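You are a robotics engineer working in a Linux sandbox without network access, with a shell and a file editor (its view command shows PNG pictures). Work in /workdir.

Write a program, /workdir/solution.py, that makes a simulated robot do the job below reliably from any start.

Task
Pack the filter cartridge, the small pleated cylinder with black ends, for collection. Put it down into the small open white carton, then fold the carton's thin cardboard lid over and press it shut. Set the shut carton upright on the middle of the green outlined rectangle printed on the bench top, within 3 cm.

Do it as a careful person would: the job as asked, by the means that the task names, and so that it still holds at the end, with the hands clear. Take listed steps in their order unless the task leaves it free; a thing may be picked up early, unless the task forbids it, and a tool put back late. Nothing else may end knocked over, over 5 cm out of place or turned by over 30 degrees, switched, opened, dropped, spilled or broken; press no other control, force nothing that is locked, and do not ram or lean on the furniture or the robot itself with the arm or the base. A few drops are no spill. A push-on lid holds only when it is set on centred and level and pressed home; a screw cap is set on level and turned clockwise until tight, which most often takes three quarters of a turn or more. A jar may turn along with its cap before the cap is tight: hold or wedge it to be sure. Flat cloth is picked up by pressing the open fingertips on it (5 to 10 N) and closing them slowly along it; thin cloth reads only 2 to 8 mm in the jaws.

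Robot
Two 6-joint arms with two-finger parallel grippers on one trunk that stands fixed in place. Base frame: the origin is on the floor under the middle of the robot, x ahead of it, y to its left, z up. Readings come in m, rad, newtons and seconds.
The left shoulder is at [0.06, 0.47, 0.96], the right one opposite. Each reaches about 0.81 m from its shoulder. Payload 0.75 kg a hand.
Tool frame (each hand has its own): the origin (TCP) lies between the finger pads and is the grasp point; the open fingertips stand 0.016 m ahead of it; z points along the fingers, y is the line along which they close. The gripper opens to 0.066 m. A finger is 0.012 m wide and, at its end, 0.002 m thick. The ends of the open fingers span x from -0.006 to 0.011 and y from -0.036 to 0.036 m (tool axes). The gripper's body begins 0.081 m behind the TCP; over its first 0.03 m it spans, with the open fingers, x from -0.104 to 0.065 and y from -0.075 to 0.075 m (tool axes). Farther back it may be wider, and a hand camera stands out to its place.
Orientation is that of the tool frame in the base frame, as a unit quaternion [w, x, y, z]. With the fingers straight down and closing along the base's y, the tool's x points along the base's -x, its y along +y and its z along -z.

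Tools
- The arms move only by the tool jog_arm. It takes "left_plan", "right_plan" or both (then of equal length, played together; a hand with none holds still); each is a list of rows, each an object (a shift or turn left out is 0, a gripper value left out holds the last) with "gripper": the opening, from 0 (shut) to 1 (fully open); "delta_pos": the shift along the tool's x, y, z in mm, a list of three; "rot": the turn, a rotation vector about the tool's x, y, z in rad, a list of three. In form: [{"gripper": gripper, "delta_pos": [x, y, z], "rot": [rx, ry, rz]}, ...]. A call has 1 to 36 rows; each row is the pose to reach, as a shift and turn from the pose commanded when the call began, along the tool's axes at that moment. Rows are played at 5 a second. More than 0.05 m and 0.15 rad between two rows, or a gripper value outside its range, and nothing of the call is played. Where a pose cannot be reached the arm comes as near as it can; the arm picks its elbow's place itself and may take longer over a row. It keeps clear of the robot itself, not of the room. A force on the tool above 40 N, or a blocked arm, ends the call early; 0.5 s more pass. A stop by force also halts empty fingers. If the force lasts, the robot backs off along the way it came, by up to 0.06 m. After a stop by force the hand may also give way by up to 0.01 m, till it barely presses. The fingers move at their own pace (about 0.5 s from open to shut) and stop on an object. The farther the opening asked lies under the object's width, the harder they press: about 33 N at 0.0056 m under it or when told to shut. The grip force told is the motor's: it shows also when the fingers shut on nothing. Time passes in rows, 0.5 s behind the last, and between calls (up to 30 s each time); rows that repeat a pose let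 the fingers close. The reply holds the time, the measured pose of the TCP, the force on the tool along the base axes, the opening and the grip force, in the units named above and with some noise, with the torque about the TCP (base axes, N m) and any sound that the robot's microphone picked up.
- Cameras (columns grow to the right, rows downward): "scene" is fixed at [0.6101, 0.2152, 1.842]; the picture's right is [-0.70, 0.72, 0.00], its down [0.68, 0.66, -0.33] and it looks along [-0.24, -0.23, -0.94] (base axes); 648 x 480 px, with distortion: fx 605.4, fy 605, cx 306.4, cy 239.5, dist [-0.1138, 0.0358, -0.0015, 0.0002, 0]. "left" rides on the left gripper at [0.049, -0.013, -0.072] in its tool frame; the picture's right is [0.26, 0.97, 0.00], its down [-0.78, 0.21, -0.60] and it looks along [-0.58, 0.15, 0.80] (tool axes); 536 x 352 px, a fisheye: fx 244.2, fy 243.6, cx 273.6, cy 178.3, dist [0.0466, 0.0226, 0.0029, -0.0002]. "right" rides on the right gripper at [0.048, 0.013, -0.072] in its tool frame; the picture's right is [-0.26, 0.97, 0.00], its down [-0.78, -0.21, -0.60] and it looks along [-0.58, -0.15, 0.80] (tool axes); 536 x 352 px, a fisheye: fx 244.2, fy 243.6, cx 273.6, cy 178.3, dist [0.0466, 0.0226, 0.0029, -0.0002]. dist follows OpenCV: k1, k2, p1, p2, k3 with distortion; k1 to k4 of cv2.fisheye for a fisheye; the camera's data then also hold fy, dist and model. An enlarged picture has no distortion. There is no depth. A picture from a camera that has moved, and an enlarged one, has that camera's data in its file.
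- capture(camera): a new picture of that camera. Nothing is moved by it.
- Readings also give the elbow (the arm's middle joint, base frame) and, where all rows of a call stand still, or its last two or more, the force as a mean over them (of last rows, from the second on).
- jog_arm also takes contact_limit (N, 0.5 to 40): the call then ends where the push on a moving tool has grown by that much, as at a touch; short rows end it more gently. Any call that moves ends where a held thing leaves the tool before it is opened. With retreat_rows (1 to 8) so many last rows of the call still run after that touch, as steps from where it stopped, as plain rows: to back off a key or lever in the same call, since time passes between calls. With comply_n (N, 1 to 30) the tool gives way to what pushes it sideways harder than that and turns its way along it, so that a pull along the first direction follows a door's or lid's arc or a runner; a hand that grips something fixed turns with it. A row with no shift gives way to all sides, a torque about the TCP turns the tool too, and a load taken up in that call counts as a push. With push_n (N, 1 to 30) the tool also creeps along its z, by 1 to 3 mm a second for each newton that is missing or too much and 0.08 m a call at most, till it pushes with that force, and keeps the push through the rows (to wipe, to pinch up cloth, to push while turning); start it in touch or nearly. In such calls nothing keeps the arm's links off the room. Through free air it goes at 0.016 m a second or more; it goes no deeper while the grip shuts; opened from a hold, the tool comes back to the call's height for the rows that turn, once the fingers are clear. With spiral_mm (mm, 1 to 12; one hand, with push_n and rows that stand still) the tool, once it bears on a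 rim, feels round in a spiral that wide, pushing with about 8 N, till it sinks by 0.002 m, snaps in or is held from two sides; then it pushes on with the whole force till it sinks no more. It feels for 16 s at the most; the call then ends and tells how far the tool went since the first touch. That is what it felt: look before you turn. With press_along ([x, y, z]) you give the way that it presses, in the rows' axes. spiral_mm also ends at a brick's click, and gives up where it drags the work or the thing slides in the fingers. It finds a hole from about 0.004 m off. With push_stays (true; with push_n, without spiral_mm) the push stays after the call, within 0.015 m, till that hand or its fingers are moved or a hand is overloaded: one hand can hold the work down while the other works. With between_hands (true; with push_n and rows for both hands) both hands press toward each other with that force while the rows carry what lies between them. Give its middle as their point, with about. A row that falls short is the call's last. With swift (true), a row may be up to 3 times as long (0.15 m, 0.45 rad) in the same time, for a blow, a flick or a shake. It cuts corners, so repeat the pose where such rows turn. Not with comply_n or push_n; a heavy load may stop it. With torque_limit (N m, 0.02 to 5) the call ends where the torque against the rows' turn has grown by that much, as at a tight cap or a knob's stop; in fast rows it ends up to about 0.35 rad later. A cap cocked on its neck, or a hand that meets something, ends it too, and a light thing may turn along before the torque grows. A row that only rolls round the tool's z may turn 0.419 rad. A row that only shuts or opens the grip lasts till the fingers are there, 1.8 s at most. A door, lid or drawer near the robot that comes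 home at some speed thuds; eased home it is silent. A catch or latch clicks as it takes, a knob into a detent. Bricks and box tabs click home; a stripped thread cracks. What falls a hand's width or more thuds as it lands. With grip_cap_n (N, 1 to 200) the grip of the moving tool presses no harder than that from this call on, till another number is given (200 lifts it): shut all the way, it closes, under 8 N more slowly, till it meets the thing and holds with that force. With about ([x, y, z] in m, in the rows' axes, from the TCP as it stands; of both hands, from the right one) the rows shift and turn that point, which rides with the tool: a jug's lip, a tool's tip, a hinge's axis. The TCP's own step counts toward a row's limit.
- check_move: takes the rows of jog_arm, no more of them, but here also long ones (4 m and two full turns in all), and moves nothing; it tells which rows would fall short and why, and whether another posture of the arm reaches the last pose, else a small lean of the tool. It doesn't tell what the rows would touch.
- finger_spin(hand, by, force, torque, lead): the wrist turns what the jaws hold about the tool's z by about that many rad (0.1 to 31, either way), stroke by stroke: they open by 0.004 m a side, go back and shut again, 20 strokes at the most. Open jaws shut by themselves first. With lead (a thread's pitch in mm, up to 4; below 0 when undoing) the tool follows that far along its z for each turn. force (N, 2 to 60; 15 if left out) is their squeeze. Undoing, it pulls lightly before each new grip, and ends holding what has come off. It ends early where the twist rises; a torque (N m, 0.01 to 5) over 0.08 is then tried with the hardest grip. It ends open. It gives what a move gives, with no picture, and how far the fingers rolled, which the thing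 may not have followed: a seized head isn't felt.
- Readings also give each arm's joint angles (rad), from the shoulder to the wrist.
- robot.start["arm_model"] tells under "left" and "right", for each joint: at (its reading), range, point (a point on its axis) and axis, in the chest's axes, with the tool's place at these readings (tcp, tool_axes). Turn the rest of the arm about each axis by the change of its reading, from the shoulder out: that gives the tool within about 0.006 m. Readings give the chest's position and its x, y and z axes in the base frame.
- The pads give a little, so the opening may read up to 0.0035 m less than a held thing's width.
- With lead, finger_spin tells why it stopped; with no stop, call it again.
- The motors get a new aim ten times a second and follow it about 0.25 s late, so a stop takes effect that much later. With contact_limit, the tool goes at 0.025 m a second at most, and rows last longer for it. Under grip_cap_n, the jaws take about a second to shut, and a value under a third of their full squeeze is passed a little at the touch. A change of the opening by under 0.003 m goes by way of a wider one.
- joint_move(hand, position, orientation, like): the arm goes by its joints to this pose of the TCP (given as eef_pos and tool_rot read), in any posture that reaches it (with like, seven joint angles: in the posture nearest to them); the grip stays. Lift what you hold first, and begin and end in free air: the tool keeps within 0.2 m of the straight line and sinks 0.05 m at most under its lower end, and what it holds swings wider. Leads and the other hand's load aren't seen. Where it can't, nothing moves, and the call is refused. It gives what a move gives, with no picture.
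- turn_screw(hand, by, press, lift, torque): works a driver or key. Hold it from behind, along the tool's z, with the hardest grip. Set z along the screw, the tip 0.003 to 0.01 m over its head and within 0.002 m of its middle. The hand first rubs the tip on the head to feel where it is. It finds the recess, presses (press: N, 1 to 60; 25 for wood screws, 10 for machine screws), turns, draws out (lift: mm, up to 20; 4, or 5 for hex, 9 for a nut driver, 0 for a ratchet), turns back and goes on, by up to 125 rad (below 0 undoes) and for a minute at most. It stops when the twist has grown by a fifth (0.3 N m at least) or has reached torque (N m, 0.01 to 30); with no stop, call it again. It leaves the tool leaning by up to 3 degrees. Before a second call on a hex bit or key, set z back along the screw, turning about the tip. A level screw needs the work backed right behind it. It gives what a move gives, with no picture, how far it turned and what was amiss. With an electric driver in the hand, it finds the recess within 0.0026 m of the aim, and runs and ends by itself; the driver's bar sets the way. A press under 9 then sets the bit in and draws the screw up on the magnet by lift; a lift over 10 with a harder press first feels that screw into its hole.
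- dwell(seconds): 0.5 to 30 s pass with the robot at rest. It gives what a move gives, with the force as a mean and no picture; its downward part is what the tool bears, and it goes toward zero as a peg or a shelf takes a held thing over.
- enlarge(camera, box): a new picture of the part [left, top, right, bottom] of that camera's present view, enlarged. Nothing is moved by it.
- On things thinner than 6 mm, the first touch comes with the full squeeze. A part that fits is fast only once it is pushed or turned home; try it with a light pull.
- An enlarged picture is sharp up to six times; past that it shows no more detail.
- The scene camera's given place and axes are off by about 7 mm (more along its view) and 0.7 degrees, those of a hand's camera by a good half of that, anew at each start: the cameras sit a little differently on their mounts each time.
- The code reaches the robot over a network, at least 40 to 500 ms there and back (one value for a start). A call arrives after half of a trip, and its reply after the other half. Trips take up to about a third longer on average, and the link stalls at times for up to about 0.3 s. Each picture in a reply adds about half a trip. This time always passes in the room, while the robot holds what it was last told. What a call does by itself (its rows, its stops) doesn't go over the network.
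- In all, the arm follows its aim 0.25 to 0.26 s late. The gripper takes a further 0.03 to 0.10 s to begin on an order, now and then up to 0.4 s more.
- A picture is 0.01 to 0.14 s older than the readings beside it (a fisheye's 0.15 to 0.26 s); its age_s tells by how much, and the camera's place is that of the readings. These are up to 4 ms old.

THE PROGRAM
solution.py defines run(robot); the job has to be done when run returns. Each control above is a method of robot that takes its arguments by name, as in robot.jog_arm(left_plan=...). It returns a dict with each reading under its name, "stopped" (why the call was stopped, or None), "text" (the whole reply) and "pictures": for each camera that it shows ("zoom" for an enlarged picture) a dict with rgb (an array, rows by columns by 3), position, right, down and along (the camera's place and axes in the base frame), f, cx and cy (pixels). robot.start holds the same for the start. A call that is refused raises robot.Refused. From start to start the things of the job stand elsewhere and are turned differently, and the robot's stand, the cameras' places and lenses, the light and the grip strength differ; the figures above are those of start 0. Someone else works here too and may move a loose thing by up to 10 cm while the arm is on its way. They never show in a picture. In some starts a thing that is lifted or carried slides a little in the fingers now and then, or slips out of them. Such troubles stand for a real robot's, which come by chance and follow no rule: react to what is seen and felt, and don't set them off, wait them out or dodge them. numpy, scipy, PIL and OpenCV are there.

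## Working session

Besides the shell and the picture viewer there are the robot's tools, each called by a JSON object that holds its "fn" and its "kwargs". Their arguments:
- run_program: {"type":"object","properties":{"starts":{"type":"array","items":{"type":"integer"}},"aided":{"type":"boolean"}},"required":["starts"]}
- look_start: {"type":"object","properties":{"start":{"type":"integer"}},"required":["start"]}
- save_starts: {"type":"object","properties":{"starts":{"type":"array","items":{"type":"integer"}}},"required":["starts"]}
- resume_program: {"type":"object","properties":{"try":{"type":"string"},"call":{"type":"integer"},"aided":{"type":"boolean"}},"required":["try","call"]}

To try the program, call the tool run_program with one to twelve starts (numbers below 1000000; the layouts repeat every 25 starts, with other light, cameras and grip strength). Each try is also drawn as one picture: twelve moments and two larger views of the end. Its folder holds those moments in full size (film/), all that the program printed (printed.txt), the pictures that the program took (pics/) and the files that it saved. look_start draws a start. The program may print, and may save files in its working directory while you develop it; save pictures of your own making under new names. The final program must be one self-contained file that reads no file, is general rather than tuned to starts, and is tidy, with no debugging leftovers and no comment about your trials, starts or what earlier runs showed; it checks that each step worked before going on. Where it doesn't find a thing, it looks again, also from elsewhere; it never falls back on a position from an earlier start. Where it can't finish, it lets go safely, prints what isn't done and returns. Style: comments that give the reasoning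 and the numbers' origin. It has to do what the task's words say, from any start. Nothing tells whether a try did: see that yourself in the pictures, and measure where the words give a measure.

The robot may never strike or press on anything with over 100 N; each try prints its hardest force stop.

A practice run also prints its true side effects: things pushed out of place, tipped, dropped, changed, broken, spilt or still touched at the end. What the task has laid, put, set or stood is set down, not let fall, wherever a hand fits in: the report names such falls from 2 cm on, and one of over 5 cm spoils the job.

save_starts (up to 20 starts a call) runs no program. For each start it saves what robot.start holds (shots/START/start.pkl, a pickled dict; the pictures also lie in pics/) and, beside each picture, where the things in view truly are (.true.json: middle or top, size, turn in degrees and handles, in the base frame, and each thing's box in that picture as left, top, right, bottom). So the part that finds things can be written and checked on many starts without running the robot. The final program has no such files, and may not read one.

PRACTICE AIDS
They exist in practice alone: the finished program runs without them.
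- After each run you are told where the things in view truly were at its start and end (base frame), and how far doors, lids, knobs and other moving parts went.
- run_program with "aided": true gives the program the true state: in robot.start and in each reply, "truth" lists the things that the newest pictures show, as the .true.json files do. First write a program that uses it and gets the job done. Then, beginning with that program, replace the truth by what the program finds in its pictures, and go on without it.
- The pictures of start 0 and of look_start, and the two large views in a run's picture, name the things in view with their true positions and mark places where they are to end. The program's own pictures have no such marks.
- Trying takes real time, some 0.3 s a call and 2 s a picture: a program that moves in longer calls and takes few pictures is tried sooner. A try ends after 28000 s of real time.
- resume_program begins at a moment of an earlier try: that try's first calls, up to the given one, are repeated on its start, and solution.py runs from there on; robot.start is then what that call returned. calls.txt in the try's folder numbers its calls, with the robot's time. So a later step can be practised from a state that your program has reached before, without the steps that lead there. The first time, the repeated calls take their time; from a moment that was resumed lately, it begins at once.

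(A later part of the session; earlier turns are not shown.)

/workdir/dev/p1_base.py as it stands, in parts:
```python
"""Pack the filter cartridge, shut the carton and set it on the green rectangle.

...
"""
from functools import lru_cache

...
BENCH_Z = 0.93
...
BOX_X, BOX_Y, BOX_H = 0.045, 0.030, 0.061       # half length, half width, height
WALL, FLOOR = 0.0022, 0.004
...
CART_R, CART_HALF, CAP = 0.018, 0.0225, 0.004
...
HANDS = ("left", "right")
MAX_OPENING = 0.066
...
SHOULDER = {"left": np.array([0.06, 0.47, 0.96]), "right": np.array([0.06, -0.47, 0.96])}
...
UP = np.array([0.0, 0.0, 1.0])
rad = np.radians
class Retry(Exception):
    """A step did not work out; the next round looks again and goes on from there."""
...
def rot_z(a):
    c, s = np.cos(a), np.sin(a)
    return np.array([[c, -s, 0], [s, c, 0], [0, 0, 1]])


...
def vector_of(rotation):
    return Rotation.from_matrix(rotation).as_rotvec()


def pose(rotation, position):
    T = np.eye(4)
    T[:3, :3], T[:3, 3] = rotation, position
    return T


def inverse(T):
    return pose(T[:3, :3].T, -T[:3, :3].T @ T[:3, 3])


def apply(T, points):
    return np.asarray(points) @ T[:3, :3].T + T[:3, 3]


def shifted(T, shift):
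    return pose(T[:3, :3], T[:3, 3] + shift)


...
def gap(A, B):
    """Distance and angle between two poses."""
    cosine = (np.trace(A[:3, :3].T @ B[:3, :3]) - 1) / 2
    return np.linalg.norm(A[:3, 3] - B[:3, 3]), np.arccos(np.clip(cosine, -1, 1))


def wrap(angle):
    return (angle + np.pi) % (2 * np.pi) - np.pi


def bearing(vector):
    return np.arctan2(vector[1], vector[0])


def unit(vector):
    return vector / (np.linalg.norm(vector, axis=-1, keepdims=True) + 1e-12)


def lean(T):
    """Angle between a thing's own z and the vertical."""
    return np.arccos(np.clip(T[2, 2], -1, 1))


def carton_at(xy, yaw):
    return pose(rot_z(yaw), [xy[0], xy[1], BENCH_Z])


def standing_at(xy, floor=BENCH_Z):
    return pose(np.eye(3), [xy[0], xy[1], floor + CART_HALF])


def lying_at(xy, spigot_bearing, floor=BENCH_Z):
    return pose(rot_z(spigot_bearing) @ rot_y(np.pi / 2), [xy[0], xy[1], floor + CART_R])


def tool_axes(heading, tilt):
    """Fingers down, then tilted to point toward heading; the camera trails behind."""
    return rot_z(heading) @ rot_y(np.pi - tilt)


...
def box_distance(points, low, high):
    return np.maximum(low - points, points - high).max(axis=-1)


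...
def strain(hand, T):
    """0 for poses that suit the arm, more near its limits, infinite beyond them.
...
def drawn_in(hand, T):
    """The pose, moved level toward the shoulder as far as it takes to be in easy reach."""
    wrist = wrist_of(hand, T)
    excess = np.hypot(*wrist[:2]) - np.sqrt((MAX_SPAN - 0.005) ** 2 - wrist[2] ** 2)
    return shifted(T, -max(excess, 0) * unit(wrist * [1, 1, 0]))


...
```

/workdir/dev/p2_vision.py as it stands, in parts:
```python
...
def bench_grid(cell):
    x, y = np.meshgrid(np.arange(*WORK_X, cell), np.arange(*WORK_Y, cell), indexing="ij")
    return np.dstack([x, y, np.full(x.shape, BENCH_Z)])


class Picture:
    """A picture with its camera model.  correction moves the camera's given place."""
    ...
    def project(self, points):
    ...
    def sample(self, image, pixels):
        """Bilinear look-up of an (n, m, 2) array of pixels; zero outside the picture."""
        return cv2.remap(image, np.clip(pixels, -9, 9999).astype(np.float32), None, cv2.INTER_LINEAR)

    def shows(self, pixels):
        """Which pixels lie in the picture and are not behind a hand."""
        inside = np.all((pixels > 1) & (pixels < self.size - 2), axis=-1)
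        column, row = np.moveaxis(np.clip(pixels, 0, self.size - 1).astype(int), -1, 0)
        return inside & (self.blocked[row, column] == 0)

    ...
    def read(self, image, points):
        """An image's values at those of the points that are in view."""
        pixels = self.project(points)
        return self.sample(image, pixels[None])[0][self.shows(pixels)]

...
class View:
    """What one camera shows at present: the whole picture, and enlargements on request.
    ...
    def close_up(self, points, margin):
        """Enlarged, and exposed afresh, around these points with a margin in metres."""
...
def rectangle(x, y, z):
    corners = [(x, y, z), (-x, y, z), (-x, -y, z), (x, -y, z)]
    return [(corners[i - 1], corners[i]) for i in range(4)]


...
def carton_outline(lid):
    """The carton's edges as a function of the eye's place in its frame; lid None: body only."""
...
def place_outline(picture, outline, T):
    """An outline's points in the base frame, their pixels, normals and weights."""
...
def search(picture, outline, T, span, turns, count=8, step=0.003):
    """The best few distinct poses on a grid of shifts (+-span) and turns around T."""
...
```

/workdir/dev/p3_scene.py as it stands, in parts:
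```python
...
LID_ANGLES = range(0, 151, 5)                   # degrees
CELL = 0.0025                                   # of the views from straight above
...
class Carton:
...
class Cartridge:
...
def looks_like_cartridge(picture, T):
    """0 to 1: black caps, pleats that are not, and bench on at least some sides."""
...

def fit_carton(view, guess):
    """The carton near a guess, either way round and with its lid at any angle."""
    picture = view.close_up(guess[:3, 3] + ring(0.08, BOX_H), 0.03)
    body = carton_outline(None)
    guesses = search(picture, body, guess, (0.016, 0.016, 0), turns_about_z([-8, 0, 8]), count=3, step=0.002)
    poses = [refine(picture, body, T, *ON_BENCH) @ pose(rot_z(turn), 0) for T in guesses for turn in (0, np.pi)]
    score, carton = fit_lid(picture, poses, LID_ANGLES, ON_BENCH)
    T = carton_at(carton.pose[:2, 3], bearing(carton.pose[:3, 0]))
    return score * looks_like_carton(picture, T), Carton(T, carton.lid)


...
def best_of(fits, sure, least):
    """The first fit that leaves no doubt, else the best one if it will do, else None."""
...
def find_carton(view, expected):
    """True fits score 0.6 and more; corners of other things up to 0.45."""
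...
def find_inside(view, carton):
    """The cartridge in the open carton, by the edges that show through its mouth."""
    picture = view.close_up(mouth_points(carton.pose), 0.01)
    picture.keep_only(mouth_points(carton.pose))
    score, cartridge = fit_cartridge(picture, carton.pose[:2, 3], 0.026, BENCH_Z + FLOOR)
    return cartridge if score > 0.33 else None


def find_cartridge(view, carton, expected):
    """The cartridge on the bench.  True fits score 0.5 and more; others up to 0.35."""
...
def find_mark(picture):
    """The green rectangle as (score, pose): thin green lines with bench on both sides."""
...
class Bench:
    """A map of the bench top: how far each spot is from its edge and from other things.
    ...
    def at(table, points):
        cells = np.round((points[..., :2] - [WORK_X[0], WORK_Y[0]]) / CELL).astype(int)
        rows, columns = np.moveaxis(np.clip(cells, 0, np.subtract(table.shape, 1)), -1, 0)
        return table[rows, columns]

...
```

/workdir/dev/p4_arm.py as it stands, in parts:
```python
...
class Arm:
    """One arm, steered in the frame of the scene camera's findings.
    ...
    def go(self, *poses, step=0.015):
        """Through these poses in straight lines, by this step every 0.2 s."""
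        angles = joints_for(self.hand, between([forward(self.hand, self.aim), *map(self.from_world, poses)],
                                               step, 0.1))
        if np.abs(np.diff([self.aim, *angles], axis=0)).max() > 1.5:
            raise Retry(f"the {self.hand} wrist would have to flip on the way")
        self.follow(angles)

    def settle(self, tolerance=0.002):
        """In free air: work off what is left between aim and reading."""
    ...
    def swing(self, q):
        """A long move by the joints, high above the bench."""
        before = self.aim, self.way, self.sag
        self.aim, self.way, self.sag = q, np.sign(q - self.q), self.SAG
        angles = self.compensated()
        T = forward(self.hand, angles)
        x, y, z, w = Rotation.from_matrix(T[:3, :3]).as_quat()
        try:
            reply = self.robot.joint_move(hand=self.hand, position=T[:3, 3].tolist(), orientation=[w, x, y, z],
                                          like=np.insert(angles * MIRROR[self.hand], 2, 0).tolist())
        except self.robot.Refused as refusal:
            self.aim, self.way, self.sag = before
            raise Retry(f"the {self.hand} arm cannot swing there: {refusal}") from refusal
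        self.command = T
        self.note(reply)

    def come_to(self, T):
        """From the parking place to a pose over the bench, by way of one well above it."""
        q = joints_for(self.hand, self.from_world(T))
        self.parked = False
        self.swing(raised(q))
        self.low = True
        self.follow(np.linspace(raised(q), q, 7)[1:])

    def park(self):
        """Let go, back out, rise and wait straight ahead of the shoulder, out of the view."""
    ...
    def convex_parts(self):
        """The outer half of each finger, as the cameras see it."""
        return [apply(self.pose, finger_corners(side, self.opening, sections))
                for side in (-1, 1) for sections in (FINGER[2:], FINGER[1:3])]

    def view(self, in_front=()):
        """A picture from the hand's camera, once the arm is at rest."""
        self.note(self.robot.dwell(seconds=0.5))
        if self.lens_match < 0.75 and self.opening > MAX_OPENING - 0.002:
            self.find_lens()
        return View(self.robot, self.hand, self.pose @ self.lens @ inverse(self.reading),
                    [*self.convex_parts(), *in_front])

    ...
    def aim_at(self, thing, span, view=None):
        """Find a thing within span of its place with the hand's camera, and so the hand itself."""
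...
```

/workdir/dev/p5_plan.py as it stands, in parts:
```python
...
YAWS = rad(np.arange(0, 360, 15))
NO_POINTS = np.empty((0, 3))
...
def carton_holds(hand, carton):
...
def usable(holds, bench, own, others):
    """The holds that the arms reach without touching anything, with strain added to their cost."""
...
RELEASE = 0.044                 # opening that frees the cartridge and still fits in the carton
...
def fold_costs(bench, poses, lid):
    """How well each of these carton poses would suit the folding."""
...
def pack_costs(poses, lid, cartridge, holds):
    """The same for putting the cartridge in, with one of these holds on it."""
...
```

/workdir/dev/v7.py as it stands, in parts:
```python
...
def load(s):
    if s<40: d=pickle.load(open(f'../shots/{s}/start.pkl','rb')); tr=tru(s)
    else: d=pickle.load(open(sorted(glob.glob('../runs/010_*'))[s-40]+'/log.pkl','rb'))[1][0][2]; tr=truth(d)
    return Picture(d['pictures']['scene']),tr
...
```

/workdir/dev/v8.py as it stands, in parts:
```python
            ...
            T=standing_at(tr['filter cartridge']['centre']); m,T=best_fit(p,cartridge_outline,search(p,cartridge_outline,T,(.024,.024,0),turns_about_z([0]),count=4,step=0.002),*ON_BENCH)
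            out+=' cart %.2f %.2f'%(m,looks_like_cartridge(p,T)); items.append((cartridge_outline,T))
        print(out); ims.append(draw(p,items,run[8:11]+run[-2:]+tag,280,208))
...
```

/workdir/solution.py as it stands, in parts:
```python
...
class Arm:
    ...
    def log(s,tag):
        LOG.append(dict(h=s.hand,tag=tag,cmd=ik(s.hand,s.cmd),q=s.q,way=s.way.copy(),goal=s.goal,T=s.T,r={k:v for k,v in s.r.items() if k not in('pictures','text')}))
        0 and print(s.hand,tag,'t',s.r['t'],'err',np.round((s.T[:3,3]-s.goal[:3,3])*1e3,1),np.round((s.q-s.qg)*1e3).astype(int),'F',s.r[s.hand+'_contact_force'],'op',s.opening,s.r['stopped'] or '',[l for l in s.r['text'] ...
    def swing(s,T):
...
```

```bash
cd /workdir/dev; cat > p6_task.py <<'E'
# --------------------------------------------------------------------- the job
ROUNDS = 24                     # a plain run takes four or five


class Job:
    def __init__(self, robot):
        self.robot = robot
        self.arms = {hand: Arm(robot, hand) for hand in HANDS}
        self.mark = self.bench = self.carton = self.cartridge = None
        self.expected = {"carton": None, "cartridge": None}     # where to look first
        self.packed = self.shut = self.delivered = False

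    # ---- looking
    def views(self, scene):
        """The scene camera's view and then, for what that does not show, the hands' from above."""
        yield scene
        places = [("left", (0.38, 0.3)), ("left", (0.42, 0.08)), ("right", (0.42, -0.08)), ("right", (0.42, -0.28))]
        if self.carton is not None:
            behind = self.carton.pose[:2, 3] + 0.05 * unit(self.carton.pose[:2, 3] - scene.whole.eye[:2])
            places.insert(0, ("left" if behind[1] > 0 else "right", behind))
        for hand, place in places:
            arm = self.arms[hand]
            axes = tool_axes(bearing(place - SHOULDER[hand][:2]), rad(15))
            arm.come_to(drawn_in(hand, pose(axes, [*place, BENCH_Z] - 0.19 * axes[:, 2])))
            if self.carton is not None and np.linalg.norm(self.carton.pose[:2, 3] - place) < 0.1:
                with suppress(Retry):
                    arm.aim_at(self.carton, 0.03)
            yield arm.view()
            arm.park()

    def survey(self):
        """With the hands out of the way, find everything afresh."""
        for arm in self.arms.values():
            arm.park()
        scene = View(self.robot, "scene")
        self.carton = self.cartridge = None
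        for view in self.views(scene):
            if self.mark is None:
                self.mark = best_of([find_mark(view.whole)], 1.0, 0.4)
            if self.carton is None:
                self.note_carton(find_carton(view, self.expected["carton"]))
            if self.carton is not None and self.cartridge is None:
                self.note_cartridge(view)
            if self.mark is not None and self.cartridge is not None:
                break
        else:
            raise Retry("the rectangle, the carton or the cartridge is not to be seen")
        for arm in self.arms.values():
            arm.park()
        self.bench = Bench(scene.whole, self.mark, [self.carton, self.cartridge])
        self.expected = {"carton": self.carton.pose, "cartridge": self.cartridge.pose}
        self.delivered = self.shut and self.off_centre() < 0.02

    def note_carton(self, carton):
        before = self.expected["carton"]
        if carton is not None and carton.lid <= 30 and before is not None:
            # From above, a nearly shut carton looks the same either way round.
            flip = np.pi * (carton.pose[:3, 0] @ before[:3, 0] < 0)
            carton = Carton(carton.pose @ pose(rot_z(flip), 0), 0 if self.shut else carton.lid)
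        self.shut = self.shut and (carton is None or carton.lid == 0)
        self.carton = carton

    def note_cartridge(self, view):
        carton = self.carton
        if self.packed and carton.lid < 75:         # the lid hides what was seen to be in there
            self.cartridge = Cartridge(standing_at(carton.pose[:2, 3], BENCH_Z + FLOOR))
            return
        places = [lambda: find_cartridge(view, carton, self.expected["cartridge"]), lambda: find_inside(view, carton)]
        for find in places[::-1] if self.packed else places:
            self.cartridge = find()
            if self.cartridge is not None:
                self.packed = box_distance(apply(inverse(carton.pose), self.cartridge.pose[:3, 3]), *carton.body) < 0
                return

    def off_centre(self):
        return np.linalg.norm(self.carton.pose[:2, 3] - self.mark[:2, 3])

    # ---- handling
    def take(self, hold, thing):
        """Aim, go in and grip.  Gives the arm and its pose in the thing's frame."""
        arm = self.arms[hold.hand]
        arm.come_to(hold.look)
        arm.aim_at(thing, 0.03)
        if hold.opening < MAX_OPENING:
            arm.grip(hold.opening)
        # Half of the play that the fingers have on each side of the thing.
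        tolerance = min((hold.opening - hold.width) / 4, 0.004)
        for _ in range(3):
            arm.go(hold.near)
            arm.settle(tolerance)
            arm.aim_at(thing, 0.01)
            error = apply(inverse(hold.near), arm.pose[:3, 3])
            if abs(error[1]) < tolerance and np.linalg.norm(error) < 0.006:
                break
        arm.hold = hold
        arm.go(hold.pose, step=0.006)
        if gap(arm.pose, hold.pose)[0] > 0.011:
            raise Retry(f"the fingers met something on the way to the {thing.name}")
        arm.grip(0, 15 if hold.width == 2 * BOX_Y else 25)      # gently on the hollow carton
        if abs(arm.opening + 0.0015 - hold.width) > 0.004:      # the pads give up to 0.003
            raise Retry(f"the fingers did not close on the {thing.name}")
        return arm, inverse(thing.pose) @ arm.pose

    def set_down(self, arm, grip, route, goal):
        """Carry along the route and lower a little past the bench, which the soft arm gives."""
        arm.go(*route @ grip)
        arm.settle(0.004)
        arm.go(shifted(goal @ grip, -0.004 * UP), step=0.005)

    def move(self, thing, plan):
        """Carry out a plan, if there is one."""
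        if plan is None:
            return False
        hold, route, goal = plan
        print(f"Moving the {thing.name} with the {hold.hand} hand.")
        arm, grip = self.take(hold, thing)
        self.expected[thing.name] = goal
        self.set_down(arm, grip, route, goal)
        return True

    # ---- step 1: bring carton and cartridge within easy reach
    def carton_places(self):
        """Poses for the carton: clear of the bench's things, of the rectangle's middle and of where it is."""
        spots = self.bench.spots(0.078)
        spots = spots[np.linalg.norm(spots - self.mark[:3, 3], axis=1) > 0.08]
        poses = np.array([carton_at(spot, yaw) for spot in spots for yaw in YAWS])
        return poses[self.remoteness(poses, self.carton.pose) > 0.5]

    @staticmethod
    def remoteness(poses, T):
        """Distance and turn in one figure: 1 for each 0.1 m and for each radian."""
        turn = np.arccos(np.clip(poses[:, :3, 0] @ T[:3, 0], -1, 1))
        return np.linalg.norm(poses[:, :3, 3] - T[:3, 3], axis=1) / 0.1 + turn

    def move_carton(self, poses, costs, stages=None):
        """To the cheapest pose in reach; failing that, to one of the stages on the way there."""
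        carton, loose = self.carton, None if self.packed else self.cartridge
        if not np.isfinite(costs).any():
            return False
        own = np.vstack([carton.points, self.cartridge.points]) if self.packed else carton.points
        holds = usable([hold for hand in HANDS for hold in carton_holds(hand, carton)], self.bench, own,
                       NO_POINTS if loose is None else loose.points)
        choices = [(poses, costs + 0.08 * self.remoteness(poses, carton.pose))]
        if stages is not None:
            best = poses[costs.argmin()]
            left_over = self.remoteness(stages, best)
            nearer = left_over < self.remoteness(carton.pose[None], best) - 0.4
            choices.append((stages, np.where(nearer, left_over, np.inf)))
        for goals, costs in choices:
            if loose is not None:
                costs = np.where(np.linalg.norm(goals[:, :2, 3] - loose.pose[:2, 3], axis=1) > 0.1, costs, np.inf)
            fair = np.isfinite(costs)
            if self.move(carton, plan_carry(self.bench, carton, holds, goals[fair], costs[fair], loose)):
                return True
        return False

    def cartridge_holds(self, others):
        holds = [hold for hand in HANDS for hold in cartridge_holds(hand, self.cartridge)]
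        return usable(holds, self.bench, NO_POINTS, others)

    def cartridge_places(self):
        """Spots for the cartridge and their costs: handy for the left arm, clear of carton and edge."""
        spots = self.bench.spots(0.06)
        spots = spots[np.linalg.norm(spots - self.carton.pose[:3, 3], axis=1) > 0.15]
        return spots, (8 * np.abs(np.linalg.norm(spots - SHOULDER["left"], axis=1) - 0.4)
                       + 2 * np.linalg.norm(spots - self.cartridge.pose[:3, 3], axis=1))

    def move_cartridge(self):
        """Stand it on a handier spot; if it lies awkwardly, first turn it where it lies."""
        cartridge, holds = self.cartridge, self.cartridge_holds(self.carton.points)
        spots, costs = self.cartridge_places()
        if cartridge.standing:
            costs = np.where(np.linalg.norm(spots - cartridge.pose[:3, 3], axis=1) > 0.06, costs, np.inf)
        goals = np.array([pose(rot_z(yaw), spot + CART_HALF * UP) for spot in spots for yaw in YAWS])
        plan = plan_carry(self.bench, cartridge, holds, goals, np.repeat(costs, len(YAWS)), self.carton)
        if plan is None and not cartridge.standing:
            goals = np.array([lying_at(spot, bearing(SHOULDER["left"] - spot) + turn)
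                              for spot in spots for turn in rad([-60, 60])])
            plan = plan_carry(self.bench, cartridge, holds, goals, np.repeat(costs, 2), self.carton)
        return self.move(cartridge, plan)

    # ---- step 2: pack
    def pack(self):
        """Put the cartridge in, or make the one move that this needs first."""
        bench, carton, cartridge = self.bench, self.carton, self.cartridge
        if not cartridge.standing and self.move_cartridge():
            return True
        plan, poses = None, self.carton_places()
        packing, folding = np.full(len(poses), np.inf), fold_costs(bench, poses, carton.lid)
        if cartridge.standing:
            goals = np.array([carton.pose @ pose(rot_z(yaw), (FLOOR + CART_HALF) * UP) for yaw in YAWS])
            plan = plan_carry(bench, cartridge, self.cartridge_holds(carton.points), goals,
                              np.zeros(len(goals)), carton, into=True)
            if plan is not None and self.plan_fold() is not None:
                return self.insert(*plan)
            packing = pack_costs(poses, carton.lid, cartridge, self.cartridge_holds(NO_POINTS))
        # The carton is best moved while empty, to where it can be both filled and shut.
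        if self.move_carton(poses, packing + folding):
            return True
        if plan is not None:
            return self.insert(*plan)
        return (self.move_carton(poses, packing + np.minimum(folding, 3), poses)
                or self.move_cartridge() or self.move_carton(poses, folding, poses))

    def insert(self, hold, route, goal):
        print(f"Putting the cartridge in with the {hold.hand} hand.")
        arm, grip = self.take(hold, self.cartridge)
        arm.go(*route @ grip)
        try:
            for span in (0.024, 0.01):
                arm.settle()
                view = arm.view()
                held = self.in_hand(arm, view, grip)
                view.in_front.append(Cartridge(arm.pose @ held).points)
                arm.aim_at(self.carton, span, view)
                # Centre the cartridge as it now sits in the fingers, and find how low it hangs.
                end = goal @ grip
                sits = Cartridge(end @ held)
                end = shifted(end, [*(goal - sits.pose)[:2, 3], BENCH_Z + FLOOR - sits.points[:, 2].min()])
                arm.go(shifted(end, (BOX_H - FLOOR + 0.012) * UP), step=0.008)
        except Retry:
            self.set_down(arm, grip, route[::-1], self.cartridge.pose)
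            raise
        arm.go(shifted(end, -0.002 * UP), step=0.006)
        if arm.pose[2, 3] > end[2, 3] + 0.012:
            self.set_down(arm, grip, route[::-1], self.cartridge.pose)
            raise Retry("the cartridge did not go down into the carton")
        arm.hold, self.packed = None, True
        arm.grip(RELEASE)
        arm.go(shifted(end, 0.06 * UP), step=0.008)
        return True

    @staticmethod
    def in_hand(arm, view, grip):
        """The cartridge's pose in the tool frame: it may have slid since it was gripped."""
        guess = Cartridge(arm.pose @ inverse(grip))
        picture = view.close_up(guess.points, 0.015)
        swings = [angle * arm.pose[:3, 1] for angle in rad([-24, -12, 0, 12, 24])]
        guesses = search(picture, cartridge_outline, guess.pose, (0.009, 0.009, 0.012), swings, step=0.0015)
        score, found = best_fit(picture, cartridge_outline, guesses, 0.004, rad(8))
        return inverse(arm.pose) @ (found if score > 0.35 else guess.pose)

    # ---- step 3: shut
    def plan_fold(self):
        return plan_fold(self.bench, self.carton) if self.off_centre() > 0.05 else None

    def close(self):
        """Shut the lid, or first move the carton to where that can be done."""
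        plan = self.plan_fold()
        if plan is None:
            poses = self.carton_places()
            return self.move_carton(poses, fold_costs(self.bench, poses, self.carton.lid), poses)
        print("Folding the lid over.")
        (hold, path), left = plan, self.arms["left"]
        right, grip = self.take(hold, self.carton)
        left.come_to(drawn_in("left", path[0]))
        left.aim_at(self.carton, 0.03, left.view(right.convex_parts()))
        left.grip(0)
        left.go(path[1])
        left.settle()
        left.clicked = False
        left.go(*path[2:], step=0.008)
        # The arm gives about 2 mm for each newton, so these depths press with some 6 and 14 N.
        for depth in (0.012, 0.028):
            left.go(shifted(path[-1], -depth * UP), step=0.004)
            left.go(shifted(path[-1], 0.035 * UP), step=0.01)
            flat = self.lid_seen_by(right) == 0
            if flat and left.clicked:
                break
        if not flat:
            raise Retry("the lid is not down")
        self.shut, self.carton = True, Carton(self.carton.pose, 0)
        left.park()
        plan = plan_carry(self.bench, self.carton, [hold], self.on_mark(), np.zeros(len(YAWS)), None)
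        if plan is not None:
            print("Setting the carton on the rectangle.")
            self.expected["carton"] = plan[2]
            self.set_down(right, grip, *plan[1:])
        return True

    def lid_seen_by(self, arm):
        """The clamping hand's camera faces the carton's end, where even a small gap shows."""
        picture = arm.view().close_up(self.carton.points, 0.01)
        body = carton_outline(None)
        guesses = search(picture, body, self.carton.pose, (0.006,) * 3, [0 * UP], count=3, step=0.001)
        leeway = (0.003, rad(2))
        return fit_lid(picture, [best_fit(picture, body, guesses, *leeway)[1]], LID_ANGLES, leeway)[1].lid

    # ---- step 4: deliver
    def on_mark(self):
        return np.array([carton_at(self.mark[:2, 3], yaw) for yaw in YAWS])

    def deliver(self):
        return self.move_carton(self.on_mark(), np.zeros(len(YAWS)), self.carton_places())

    def still_to_do(self):
        steps = (("the cartridge is not in the carton", self.packed), ("the lid is not shut", self.shut),
                 ("the carton is not on the middle of the rectangle", self.delivered))
        return [words for words, done in steps if not done]


def run(robot):
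    job, stuck = Job(robot), 0
    for _ in range(ROUNDS):
        try:
            job.survey()
            if job.delivered:
                print(f"Done: the shut carton stands {1000 * job.off_centre():.0f} mm from the rectangle's middle.")
                return
            step = job.deliver if job.shut else job.close if job.packed else job.pack
            stuck = 0 if step() else stuck + 1
        except Retry as trouble:
            print(f"Looking again: {trouble}.")
        if stuck == 2:
            break
    for arm in job.arms.values():
        with suppress(Retry):
            arm.park()
    print("Not finished: " + "; ".join(job.still_to_do()) + ".")
E
sed -i 's/^from functools import lru_cache/from contextlib import suppress\nfrom functools import lru_cache/' p1_base.py
cat > p9_debug.py <<'E'


# ---- development hooks
import pickle, time
DBG = []; TRUTH = {}; CLOCK = [0]
np.set_printoptions(linewidth=200, suppress=True, precision=1)
def _draw(pic, items, label, W=330, H=250):
    im = pic.rgb.astype(np.uint8).copy(); im[pic.blocked > 0] = im[pic.blocked > 0] // 4 * 3 + np.array([0, 0, 50], np.uint8)
    k = min(W / im.shape[1], H / im.shape[0]); im = cv2.resize(im, None, fx=k, fy=k, interpolation=cv2.INTER_AREA)
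    for o, T in items:
        for u, v in (place_outline(pic, o, T)[1] + .5) * k - .5:
            if 0 <= u < im.shape[1] - 1 and 0 <= v < im.shape[0] - 1: im[int(round(v)), int(round(u))] = (255, 0, 0)
    o = np.zeros((H, W, 3), np.uint8); o[:im.shape[0], :im.shape[1]] = im[:H, :W]
    cv2.putText(o, f'{len(DBG)} {label}', (4, 14), 0, 0.45, (255, 0, 255), 1, 16); DBG.append(o)
LAST = {}; LINES = []
def log(*a): LINES.append('%5.1f ' % CLOCK[0] + ' '.join(str(x) for x in a))
_print = print
def print(*a): log('>>', *a); _print(*a)
_best_fit = best_fit
def best_fit(picture, outline, *a):
    r = _best_fit(picture, outline, *a); LAST['fit'] = (picture, outline, *r); return r
_fit_lid = fit_lid
def fit_lid(picture, *a):
    s, c = _fit_lid(picture, *a); _draw(picture, [(c.outline, c.pose)], 'lid %d %.2f' % (c.lid, s)); log('fit_lid', len(DBG) - 1, c.lid, '%.2f' % s); return s, c
_fit_cartridge = fit_cartridge
def fit_cartridge(picture, m, span, floor):
    s, c = _fit_cartridge(picture, m, span, floor); _draw(picture, [(c.outline, c.pose)], 'cart %.2f' % s)
    log('fit_cart', len(DBG) - 1, 'inside' if floor > BENCH_Z else 'bench', c.standing, '%.2f %.2f' % (s, looks_like_cartridge(picture, c.pose))); return s, c
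def _wrap(cls, name, after, static=False):
    f = getattr(cls, name)
    def g(*a, **k):
        ok = False; r = None
        try: r = f(*a, **k); ok = True; return r
        finally: after(ok, r, *a, **k)
    setattr(cls, name, staticmethod(g) if static else g)
def _aim(ok, r, arm, thing, span, view=None):
    p, o, s, T = LAST['fit']; _draw(p, [(o, T)], f'{arm.hand} {thing.name} %.2f' % s)
    log('aim', len(DBG) - 1, arm.hand, thing.name, ok, '%.2f' % s, 'd', (T - thing.pose)[:3, 3] * 1e3, 'shift', arm.shift * 1e3, 'twist', np.degrees(vector_of(arm.twist)))
_wrap(Arm, 'aim_at', _aim)
_wrap(Arm, 'find_lens', lambda ok, r, arm: log('lens', arm.hand, '%.2f' % LAST['fit'][2], arm.lens[:3, 3] * 1e3))
def _err(tag):
    return lambda ok, r, arm, *a, **k: log(tag, arm.hand, 'at', arm.pose[:3, 3] * 1e3, 'err', (arm.pose - arm.goal)[:3, 3] * 1e3, 'F', LAST.get(arm.hand), 'op %.1f' % (arm.opening * 1e3), 'click' * arm.clicked)
for n in ('go', 'settle', 'grip'): _wrap(Arm, n, _err(n))
def _hand(ok, r, arm, view, grip):
    p, o, s, T = LAST['fit']; _draw(p, [(o, T)], 'in hand %.2f' % s); D = r @ grip
    log('in_hand', len(DBG) - 1, '%.2f' % s, (r - inverse(grip))[:3, 3] * 1e3, np.degrees(vector_of(D[:3, :3])))
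_wrap(Job, 'in_hand', _hand, True)
def _survey(ok, r, job):
    if ok: log('SURVEY carton', job.carton.pose[:2, 3] * 1e3, '%.0f' % np.degrees(bearing(job.carton.pose[:3, 0])), job.carton.lid, 'cart', job.cartridge.pose[:2, 3] * 1e3, job.cartridge.standing, 'packed', job.packed, 'shut', job.shut, 'mark', job.mark[:2, 3] * 1e3, TRUTH or '')
_wrap(Job, 'survey', _survey)
_plan_carry = plan_carry
def plan_carry(bench, thing, holds, goals, *a, **k):
    t = time.time(); r = _plan_carry(bench, thing, holds, goals, *a, **k)
    log('plan', thing.name, len(holds), len(goals), '%.1fs' % (time.time() - t), r and (r[0].hand, 'w%.0f' % (r[0].width * 1e3), 'tilt %.0f' % np.degrees(np.arcsin(-r[0].pose[2, 0])), 'cost %.1f' % r[0].cost, 'to', r[2][:2, 3] * 1e3, '%.0f' % np.degrees(bearing(r[2][:3, 1]) - np.pi / 2), 'n', len(r[1]), 'h %.0f' % ((r[1][0] - thing.pose)[2, 3] * 1e3)))
    return r
class _Spy:
    def __init__(s, robot): s._r = robot
    def __getattr__(s, n):
        f = getattr(s._r, n)
        if n in ('start', 'Refused'): return f
        def g(**k):
            r = f(**k); CLOCK[0] = r.get('t', CLOCK[0])
            for h in HANDS:
                if h + '_contact_force' in r: LAST[h] = np.round(r[h + '_contact_force']).astype(int)
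            extra = [l for l in r['text'].split('\n') if not l.startswith(('t:', 'left', 'right', 'chest')) and l.strip()]
            if n in ('jog_arm', 'joint_move', 'dwell') and (extra or r['stopped']): log('  !', n, r['stopped'], extra)
            for t in r.get('truth', []):
                if 'top' not in t and ('carton' in t['name'] or 'filter' in t['name']): TRUTH[t['name'][-6:]] = t.get('now', (t['centre'], t.get('yaw'), t.get('tilt')))
            return r
        return g
_run = run
def run(robot):
    try: _run(_Spy(robot))
    finally:
        open('log.txt', 'w').write('\n'.join(LINES) + '\n'); pickle.dump(DBG, open('dbg.pkl', 'wb'))
E
cat > build.sh <<'E'
#!/bin/bash
cd /workdir/dev; cat p1_base.py p2_vision.py p3_scene.py p4_arm.py p5_plan.py p6_task.py > core.py
if [ "$1" = final ]; then cp core.py ../solution.py; else cat core.py p9_debug.py > ../solution.py; fi
E
chmod +x build.sh; ./build.sh
cat > dm.py <<'E'
import sys,pickle,cv2,numpy as np,glob
run=glob.glob('../runs/*'+sys.argv[1])[-1] if not sys.argv[1].startswith('0') else glob.glob('../runs/'+sys.argv[1])[0]
D=pickle.load(open(run+'/dbg.pkl','rb')); idx=eval(sys.argv[2]) if len(sys.argv)>2 else range(len(D)); ims=[D[i] for i in idx if i<len(D)]; cols=min(5,len(ims))
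while len(ims)%cols: ims.append(ims[0]*0)
cv2.imwrite('../pics/a.png',np.vstack([np.hstack(ims[i:i+cols]) for i in range(0,len(ims),cols)])[...,::-1])
E
cat > s1.py <<'E'
# offline planner simulation
import sys,pickle,json,time,glob
exec(open('core.py').read())
np.set_printoptions(linewidth=200,suppress=True,precision=2)
def tru(s):
    d=json.load(open(f'../shots/{s}/pics/000_scene.true.json')); return {t['name']+('_top' if 'top' in t else ''):t for t in d['things']}
class FakeBench(Bench):
    def __init__(s,mark,things):
        g=bench_grid(CELL); s.to_edge=np.min(g[...,:2]-(mark[:2,3]-[0.082,0.1065]),axis=2); t=np.zeros(g.shape[:2],np.uint8)
        for c,h in things: t|=np.all(np.abs(g[...,:2]-c)<h,axis=2)
        s.to_things=CELL*cv2.distanceTransform(1-t,cv2.DIST_L2,5)
def world(s):
    d=pickle.load(open(f'../shots/{s}/start.pkl','rb')); tr=tru(s); p=Picture(d['pictures']['scene']); M=pose(rot_z(np.pi/2),tr['green pick-up mark_top']['top'])
    # tray front from the red pixels
    g=bench_grid(CELL); top=p.sample(p.rgb,p.project(g)); red=(top[...,0]>1.7*top[...,1])&(top[...,0]>60)&(np.abs(g[...,1]-M[1,3])<0.08); x=np.percentile(g[...,0][red],0.5) if red.sum()>20 else 0.68
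    things=[((x+0.1,M[1,3]+0.12),(0.1,0.245)),((x+0.04,M[1,3]+0.43),(0.04,0.04)),((x+0.14,M[1,3]+0.66),(0.14,0.15))]
    b=tr['small white carton']; c=tr.get('filter cartridge',{'centre':[0.33,0.21]})
    return d,M,FakeBench(M,things),Carton(carton_at(b['centre'],rad(b['yaw'])),130),Cartridge(standing_at(c['centre']))
class Sim(Job):
    def __init__(s,bench,mark,carton,cart):
        s.bench,s.mark,s.carton,s.cartridge=bench,mark,carton,cart; s.packed=s.shut=s.delivered=False; s.log=[]
    def d(s,h,route,goal,T): return '%s w%.0f t%.0f c%.1f n%d h%.0f ->(%.2f,%.2f,%.0f)'%(h.hand[0],h.width*1e3,np.degrees(np.arcsin(-h.pose[2,0])),h.cost,len(route),(route[0]-T)[2,3]*1e3,*goal[:2,3],np.degrees(wrap(bearing(goal[:3,1])-np.pi/2)))
    def move(s,thing,plan):
        if plan is None: return False
        s.log.append(thing.name[:5].upper()+' '+s.d(*plan,thing.pose)); goal=shifted(plan[2],[*s.rng.normal(0,0.003,2),0])
        if thing.name=='carton':
            s.carton=Carton(goal@pose(rot_z(s.rng.normal(0,0.03)),0),thing.lid)
            if s.packed: s.cartridge=Cartridge(standing_at(goal[:2,3],BENCH_Z+FLOOR))
            if s.shut and s.off_centre()<0.02: s.delivered=True
        else: s.cartridge=Cartridge(standing_at(goal[:2,3]) if lean(goal)<0.7 else goal)
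        return True
    def insert(s,*plan): s.log.append('IN '+s.d(*plan,s.cartridge.pose)[:-17]); s.packed=True; s.cartridge=Cartridge(plan[2]); return True
    def close(s):
        plan=s.plan_fold()
        if plan is None: return Job.close(s)
        s.shut=True; s.carton=Carton(s.carton.pose,0); p=plan_carry(s.bench,s.carton,[plan[0]],s.on_mark(),np.zeros(24),None); s.log.append('FOLD c%.1f %.1f '%(plan[0].cost,strain('left',plan[1]).max())+('deliver %.0f n%d'%(np.degrees(bearing(p[2][:3,0])),len(p[1])) if p else 'NO-DELIVER')); s.delivered=p is not None; return True
def one(a):
    s,mode=a; d,M,B,C,K=world(s%25); rng=np.random.default_rng(s)
    def ok(xy,r): return B.at(B.to_edge,xy)>r-0.025 and B.at(B.to_things,xy)>r
    for _ in range(999):
        C2,K2=C,K; v=rng.uniform(0.03,0.1)*rot_z(rng.uniform(0,7))[:2,0]
        if mode=='carton': C2=Carton(carton_at(C.pose[:2,3]+v,rng.uniform(0,7)),130)
        if mode=='cart': K2=Cartridge(standing_at(K.pose[:2,3]+v))
        if mode=='lying': K2=Cartridge(lying_at((K.pose[:2,3]+C.pose[:2,3])/2+v,rng.uniform(0,7)))
        if mode=='' or ok(C2.pose[:2,3],0.05) and ok(K2.pose[:2,3],0.025) and box_distance(apply(inverse(C2.pose),K2.points),*C2.body).min()>0.005: break
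    J=Sim(B,M,C2,K2); J.rng=rng; t=time.time()
    if mode=='shut': J.packed=J.shut=True; J.carton=Carton(carton_at(C.pose[:2,3],rng.uniform(0,7)),0); J.cartridge=Cartridge(standing_at(C.pose[:2,3],BENCH_Z+FLOOR))
    if mode=='packed': J.packed=True; J.carton=Carton(carton_at(C.pose[:2,3],rng.uniform(0,7)),130); J.cartridge=Cartridge(standing_at(C.pose[:2,3],BENCH_Z+FLOOR))
    head='%d (%.2f,%.2f,%.0f) k(%.2f,%.2f) '%(s,*J.carton.pose[:2,3],np.degrees(bearing(J.carton.pose[:3,0])),*K2.pose[:2,3])
    for i in range(8):
        if J.delivered: break
        if not (J.deliver if J.shut else J.close if J.packed else J.pack)(): J.log.append('STUCK'); break
    return head+' | '.join(J.log)+' %.0fs'%(time.time()-t),J.delivered,len(J.log)
if __name__=='__main__':
    from multiprocessing import Pool
    cv2.setNumThreads(1)
    R=Pool(2).map(one,[(s,sys.argv[2] if len(sys.argv)>2 else '') for s in eval(sys.argv[1])],1)
    lim=int(sys.argv[3]) if len(sys.argv)>3 else 0
    for o,ok,n in R:
        if not ok or n>lim: print(o)
    print(sum(r[1] for r in R),len(R),np.bincount([r[2] for r in R]))
E
export OMP_NUM_THREADS=1 OPENBLAS_NUM_THREADS=1; time python s1.py "range(25)"
```

```text
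0 (0.51,0.08,-58) k(0.50,0.20) CARTO l w2 t30 c0.2 n20 h16 ->(0.54,0.38,-90) | IN l w36 t10 c0.0 n16 h16 | CARTO l w2 t-30 c0.2 n18 h16 ->(0.52,0.10,165) | CARTO l w60 t58 c0.4 n15 h76 ->(0.50,0.02,90) | FOLD c0.4 0.0 deliver 90 n10 5s
1 (0.30,0.05,-74) k(0.39,0.15) CARTO l w2 t-15 c0.2 n22 h16 ->(0.36,0.04,75) | IN l w36 t-15 c0.2 n9 h76  | FOLD c0.5 0.0 deliver 75 n14 5s
2 (0.43,-0.00,-57) k(0.38,0.24) CARTO l w2 t45 c0.3 n10 h16 ->(0.46,0.10,15) | CARTO l w2 t15 c0.2 n8 h16 ->(0.46,0.12,75) | IN l w36 t-15 c0.6 n17 h76  | FOLD c0.4 0.0 deliver 60 n18 6s
3 (0.52,0.08,60) k(0.55,0.32) CARTO r w60 t58 c0.9 n8 h16 ->(0.44,0.14,75) | IN l w36 t-15 c0.3 n17 h16  | FOLD c0.4 0.0 deliver 75 n11 3s
4 (0.31,0.03,-96) k(0.40,0.16) CARTO l w2 t-15 c0.4 n12 h16 ->(0.36,0.02,0) | CARTO r w2 t30 c0.3 n10 h16 ->(0.36,0.04,75) | IN l w36 t-15 c0.1 n10 h76  | FOLD c0.6 0.0 deliver 60 n16 7s
5 (0.34,0.14,-30) k(0.35,0.31) CARTO l w2 t0 c0.2 n7 h16 ->(0.40,0.10,15) | CARTO l w2 t15 c0.2 n9 h16 ->(0.44,0.12,75) | IN l w36 t-15 c0.1 n19 h76  | FOLD c0.4 0.0 deliver 75 n15 12s
6 (0.35,0.11,-167) k(0.41,0.20) CARTO l w2 t0 c0.2 n12 h16 ->(0.36,0.06,90) | IN l w36 t-15 c0.1 n15 h1 | FOLD c0.4 0.0 deliver 75 n15 5s
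7 (0.38,0.12,-24) k(0.36,0.23) CARTO l w2 t0 c0.2 n7 h16 ->(0.36,0.06,0) | CARTO l w2 t15 c0.2 n6 h16 ->(0.40,0.06,15) | CARTO l w2 t15 c0.2 n6 h16 ->(0.36,0.04,0) | CARTO l w2 t15 c0.2 n5 h16 ->(0.38,0.06,15) | CARTO l w2 t15 c0.2 n5 h16 ->(0.36,0.04,0) | CARTO l w2 t15 c0.2 n5 h16 ->(0.38,0.06,15) | CARTO l w2 t15 c0.3 n10 h16 ->(0.36,0.08,90) | IN l w36 t-15 c0.1 n14 h16 22s
8 (0.41,0.13,89) k(0.27,0.06) CARTO l w2 t-15 c0.2 n7 h16 ->(0.36,0.18,90) | IN l w36 t-15 c0.1 n16 h16 | FOLD c0.4 0.0 deliver 75 n21 6s
9 (0.37,-0.06,-111) k(0.40,0.18) CARTO l w2 t-45 c0.2 n22 h76 ->(0.40,0.32,-90) | CARTO l w2 t-15 c0.2 n21 h76 ->(0.40,0.06,75) | IN l w36 t-15 c0.6 n14 h76 - | FOLD c0.5 0.0 deliver 60 n17 7s
10 (0.45,-0.06,62) k(0.45,0.16) CARTO r w60 t58 c0.6 n14 h16 ->(0.52,0.08,30) | CARTO l w2 t-15 c1.5 n14 h16 ->(0.54,0.28,30) | IN l w36 t-8 c0.0 n14 h16 | CARTO l w2 t15 c0.2 n11 h16 ->(0.50,0.14,45) | FOLD c0.6 0.0 deliver 0 n21 5s
11 (0.45,0.15,89) k(0.31,0.24) IN l w36 t-15 c0.1 n16 h76 | FOLD c2.0 0.0 NO-DELIVER | CARTO l w60 t58 c1.1 n20 h16 ->(0.36,-0.17,90) 3s
12 (0.49,0.19,-3) k(0.33,0.17) CARTO l w2 t15 c0.2 n7 h16 ->(0.48,0.12,30) | IN l w36 t-15 c0.1 n16 h76 | FOLD c0.4 0.0 deliver 15 n16 4s
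13 (0.42,0.06,-22) k(0.46,0.14) CARTO l w2 t30 c0.2 n19 h16 ->(0.46,0.32,0) | IN l w36 t-15 c0.1 n15 h1 | CARTO l w2 t-15 c0.2 n16 h16 ->(0.46,0.08,15) | FOLD c0.4 0.0 deliver -15 n16 4s
14 (0.35,-0.03,98) k(0.32,0.22) CARTO l w2 t30 c0.2 n9 h16 ->(0.36,0.08,105) | IN l w36 t-15 c0.1 n14 h16 | FOLD c0.4 0.0 deliver 75 n18 4s
15 (0.45,-0.00,-118) k(0.36,0.26) CARTO l w2 t45 c1.2 n15 h16 ->(0.40,0.08,15) | CARTO l w2 t15 c0.2 n5 h16 ->(0.36,0.06,0) | CARTO l w2 t0 c0.2 n5 h16 ->(0.38,0.08,15) | CARTO l w2 t0 c0.2 n5 h16 ->(0.36,0.06,0) | CARTO l w2 t0 c0.2 n5 h16 ->(0.38,0.08,15) | CARTO l w2 t0 c0.2 n5 h16 ->(0.36,0.06,0) | CARTO l w2 t15 c0.2 n6 h16 ->(0.40,0.08,15) | CARTO l w2 t-15 c0.2 n6 h16 ->(0.36,0.06,0) 26s
16 (0.47,0.03,-171) k(0.40,0.13) CARTO l w2 t-45 c0.2 n17 h76 ->(0.46,0.30,-165) | IN l w36 t0 c0.0 n20 h16 | CARTO l w2 t0 c0.2 n13 h16 ->(0.40,0.14,90) | FOLD c0.4 0.0 deliver 75 n16 5s
17 (0.42,0.13,-113) k(0.33,0.21) CARTO l w2 t0 c0.2 n16 h16 ->(0.36,0.08,105) | IN l w36 t-15 c0.1 n14 h16 | FOLD c0.5 0.0 deliver 90 n16 5s
18 (0.32,-0.07,81) k(0.29,0.18) CARTO l w2 t-45 c0.2 n10 h16 ->(0.36,0.06,90) | IN l w36 t-15 c0.3 n15 h1 | FOLD c0.4 0.0 deliver 60 n20 3s
19 (0.45,0.11,-18) k(0.35,0.21) CARTO l w2 t15 c0.2 n7 h16 ->(0.40,0.06,15) | CARTO l w2 t15 c0.2 n6 h16 ->(0.44,0.10,15) | CARTO l w2 t15 c0.2 n6 h16 ->(0.40,0.06,15) | CARTO l w2 t15 c0.2 n6 h16 ->(0.44,0.10,15) | CARTO l w2 t15 c0.2 n6 h16 ->(0.40,0.06,15) | CARTO l w2 t15 c0.2 n6 h16 ->(0.44,0.10,15) | CARTO l w2 t15 c0.2 n6 h16 ->(0.40,0.06,15) | CARTO l w2 t15 c0.2 n6 h16 ->(0.44,0.10,15) 22s
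20 (0.48,-0.01,-130) k(0.40,0.12) CARTO l w2 t30 c1.1 n17 h16 ->(0.46,0.26,-105) | IN l w36 t0 c0.0 n15 h16  | CARTO l w2 t0 c0.2 n19 h16 ->(0.46,0.14,75) | FOLD c0.4 0.0 deliver 60 n19 4s
21 (0.42,0.08,119) k(0.28,0.02) CARTO l w2 t15 c0.2 n7 h16 ->(0.40,0.14,90) | CARTO l w2 t0 c0.1 n7 h16 ->(0.36,0.16,45) | IN l w36 t-8 c0.0 n19 h16  | FOLD c0.4 0.0 deliver 15 n20 9s
22 (0.38,-0.05,-135) k(0.33,0.22) CARTO l w2 t30 c0.9 n14 h16 ->(0.40,0.12,105) | IN l w36 t-15 c0.3 n15 h16 | FOLD c0.8 0.0 deliver 105 n15 4s
23 (0.30,0.07,-5) k(0.33,0.15) CARTO l w2 t15 c0.2 n10 h16 ->(0.36,0.02,75) | IN l w36 t-15 c0.5 n15 h76  | FOLD c0.5 0.0 deliver 75 n12 3s
24 (0.35,-0.01,-175) k(0.34,0.20) CARTO l w2 t30 c0.2 n12 h16 ->(0.40,0.08,90) | IN l w36 t-15 c0.4 n15 h16 | FOLD c0.4 0.0 deliver 75 n13 4s
22 25 [ 0  0  0 12  8  2  0  0  3]<string>:267: RuntimeWarning: invalid value encountered in sqrt
<string>:267: RuntimeWarning: invalid value encountered in sqrt

real	1m32.601s
user	3m1.189s
sys	0m0.376s
```

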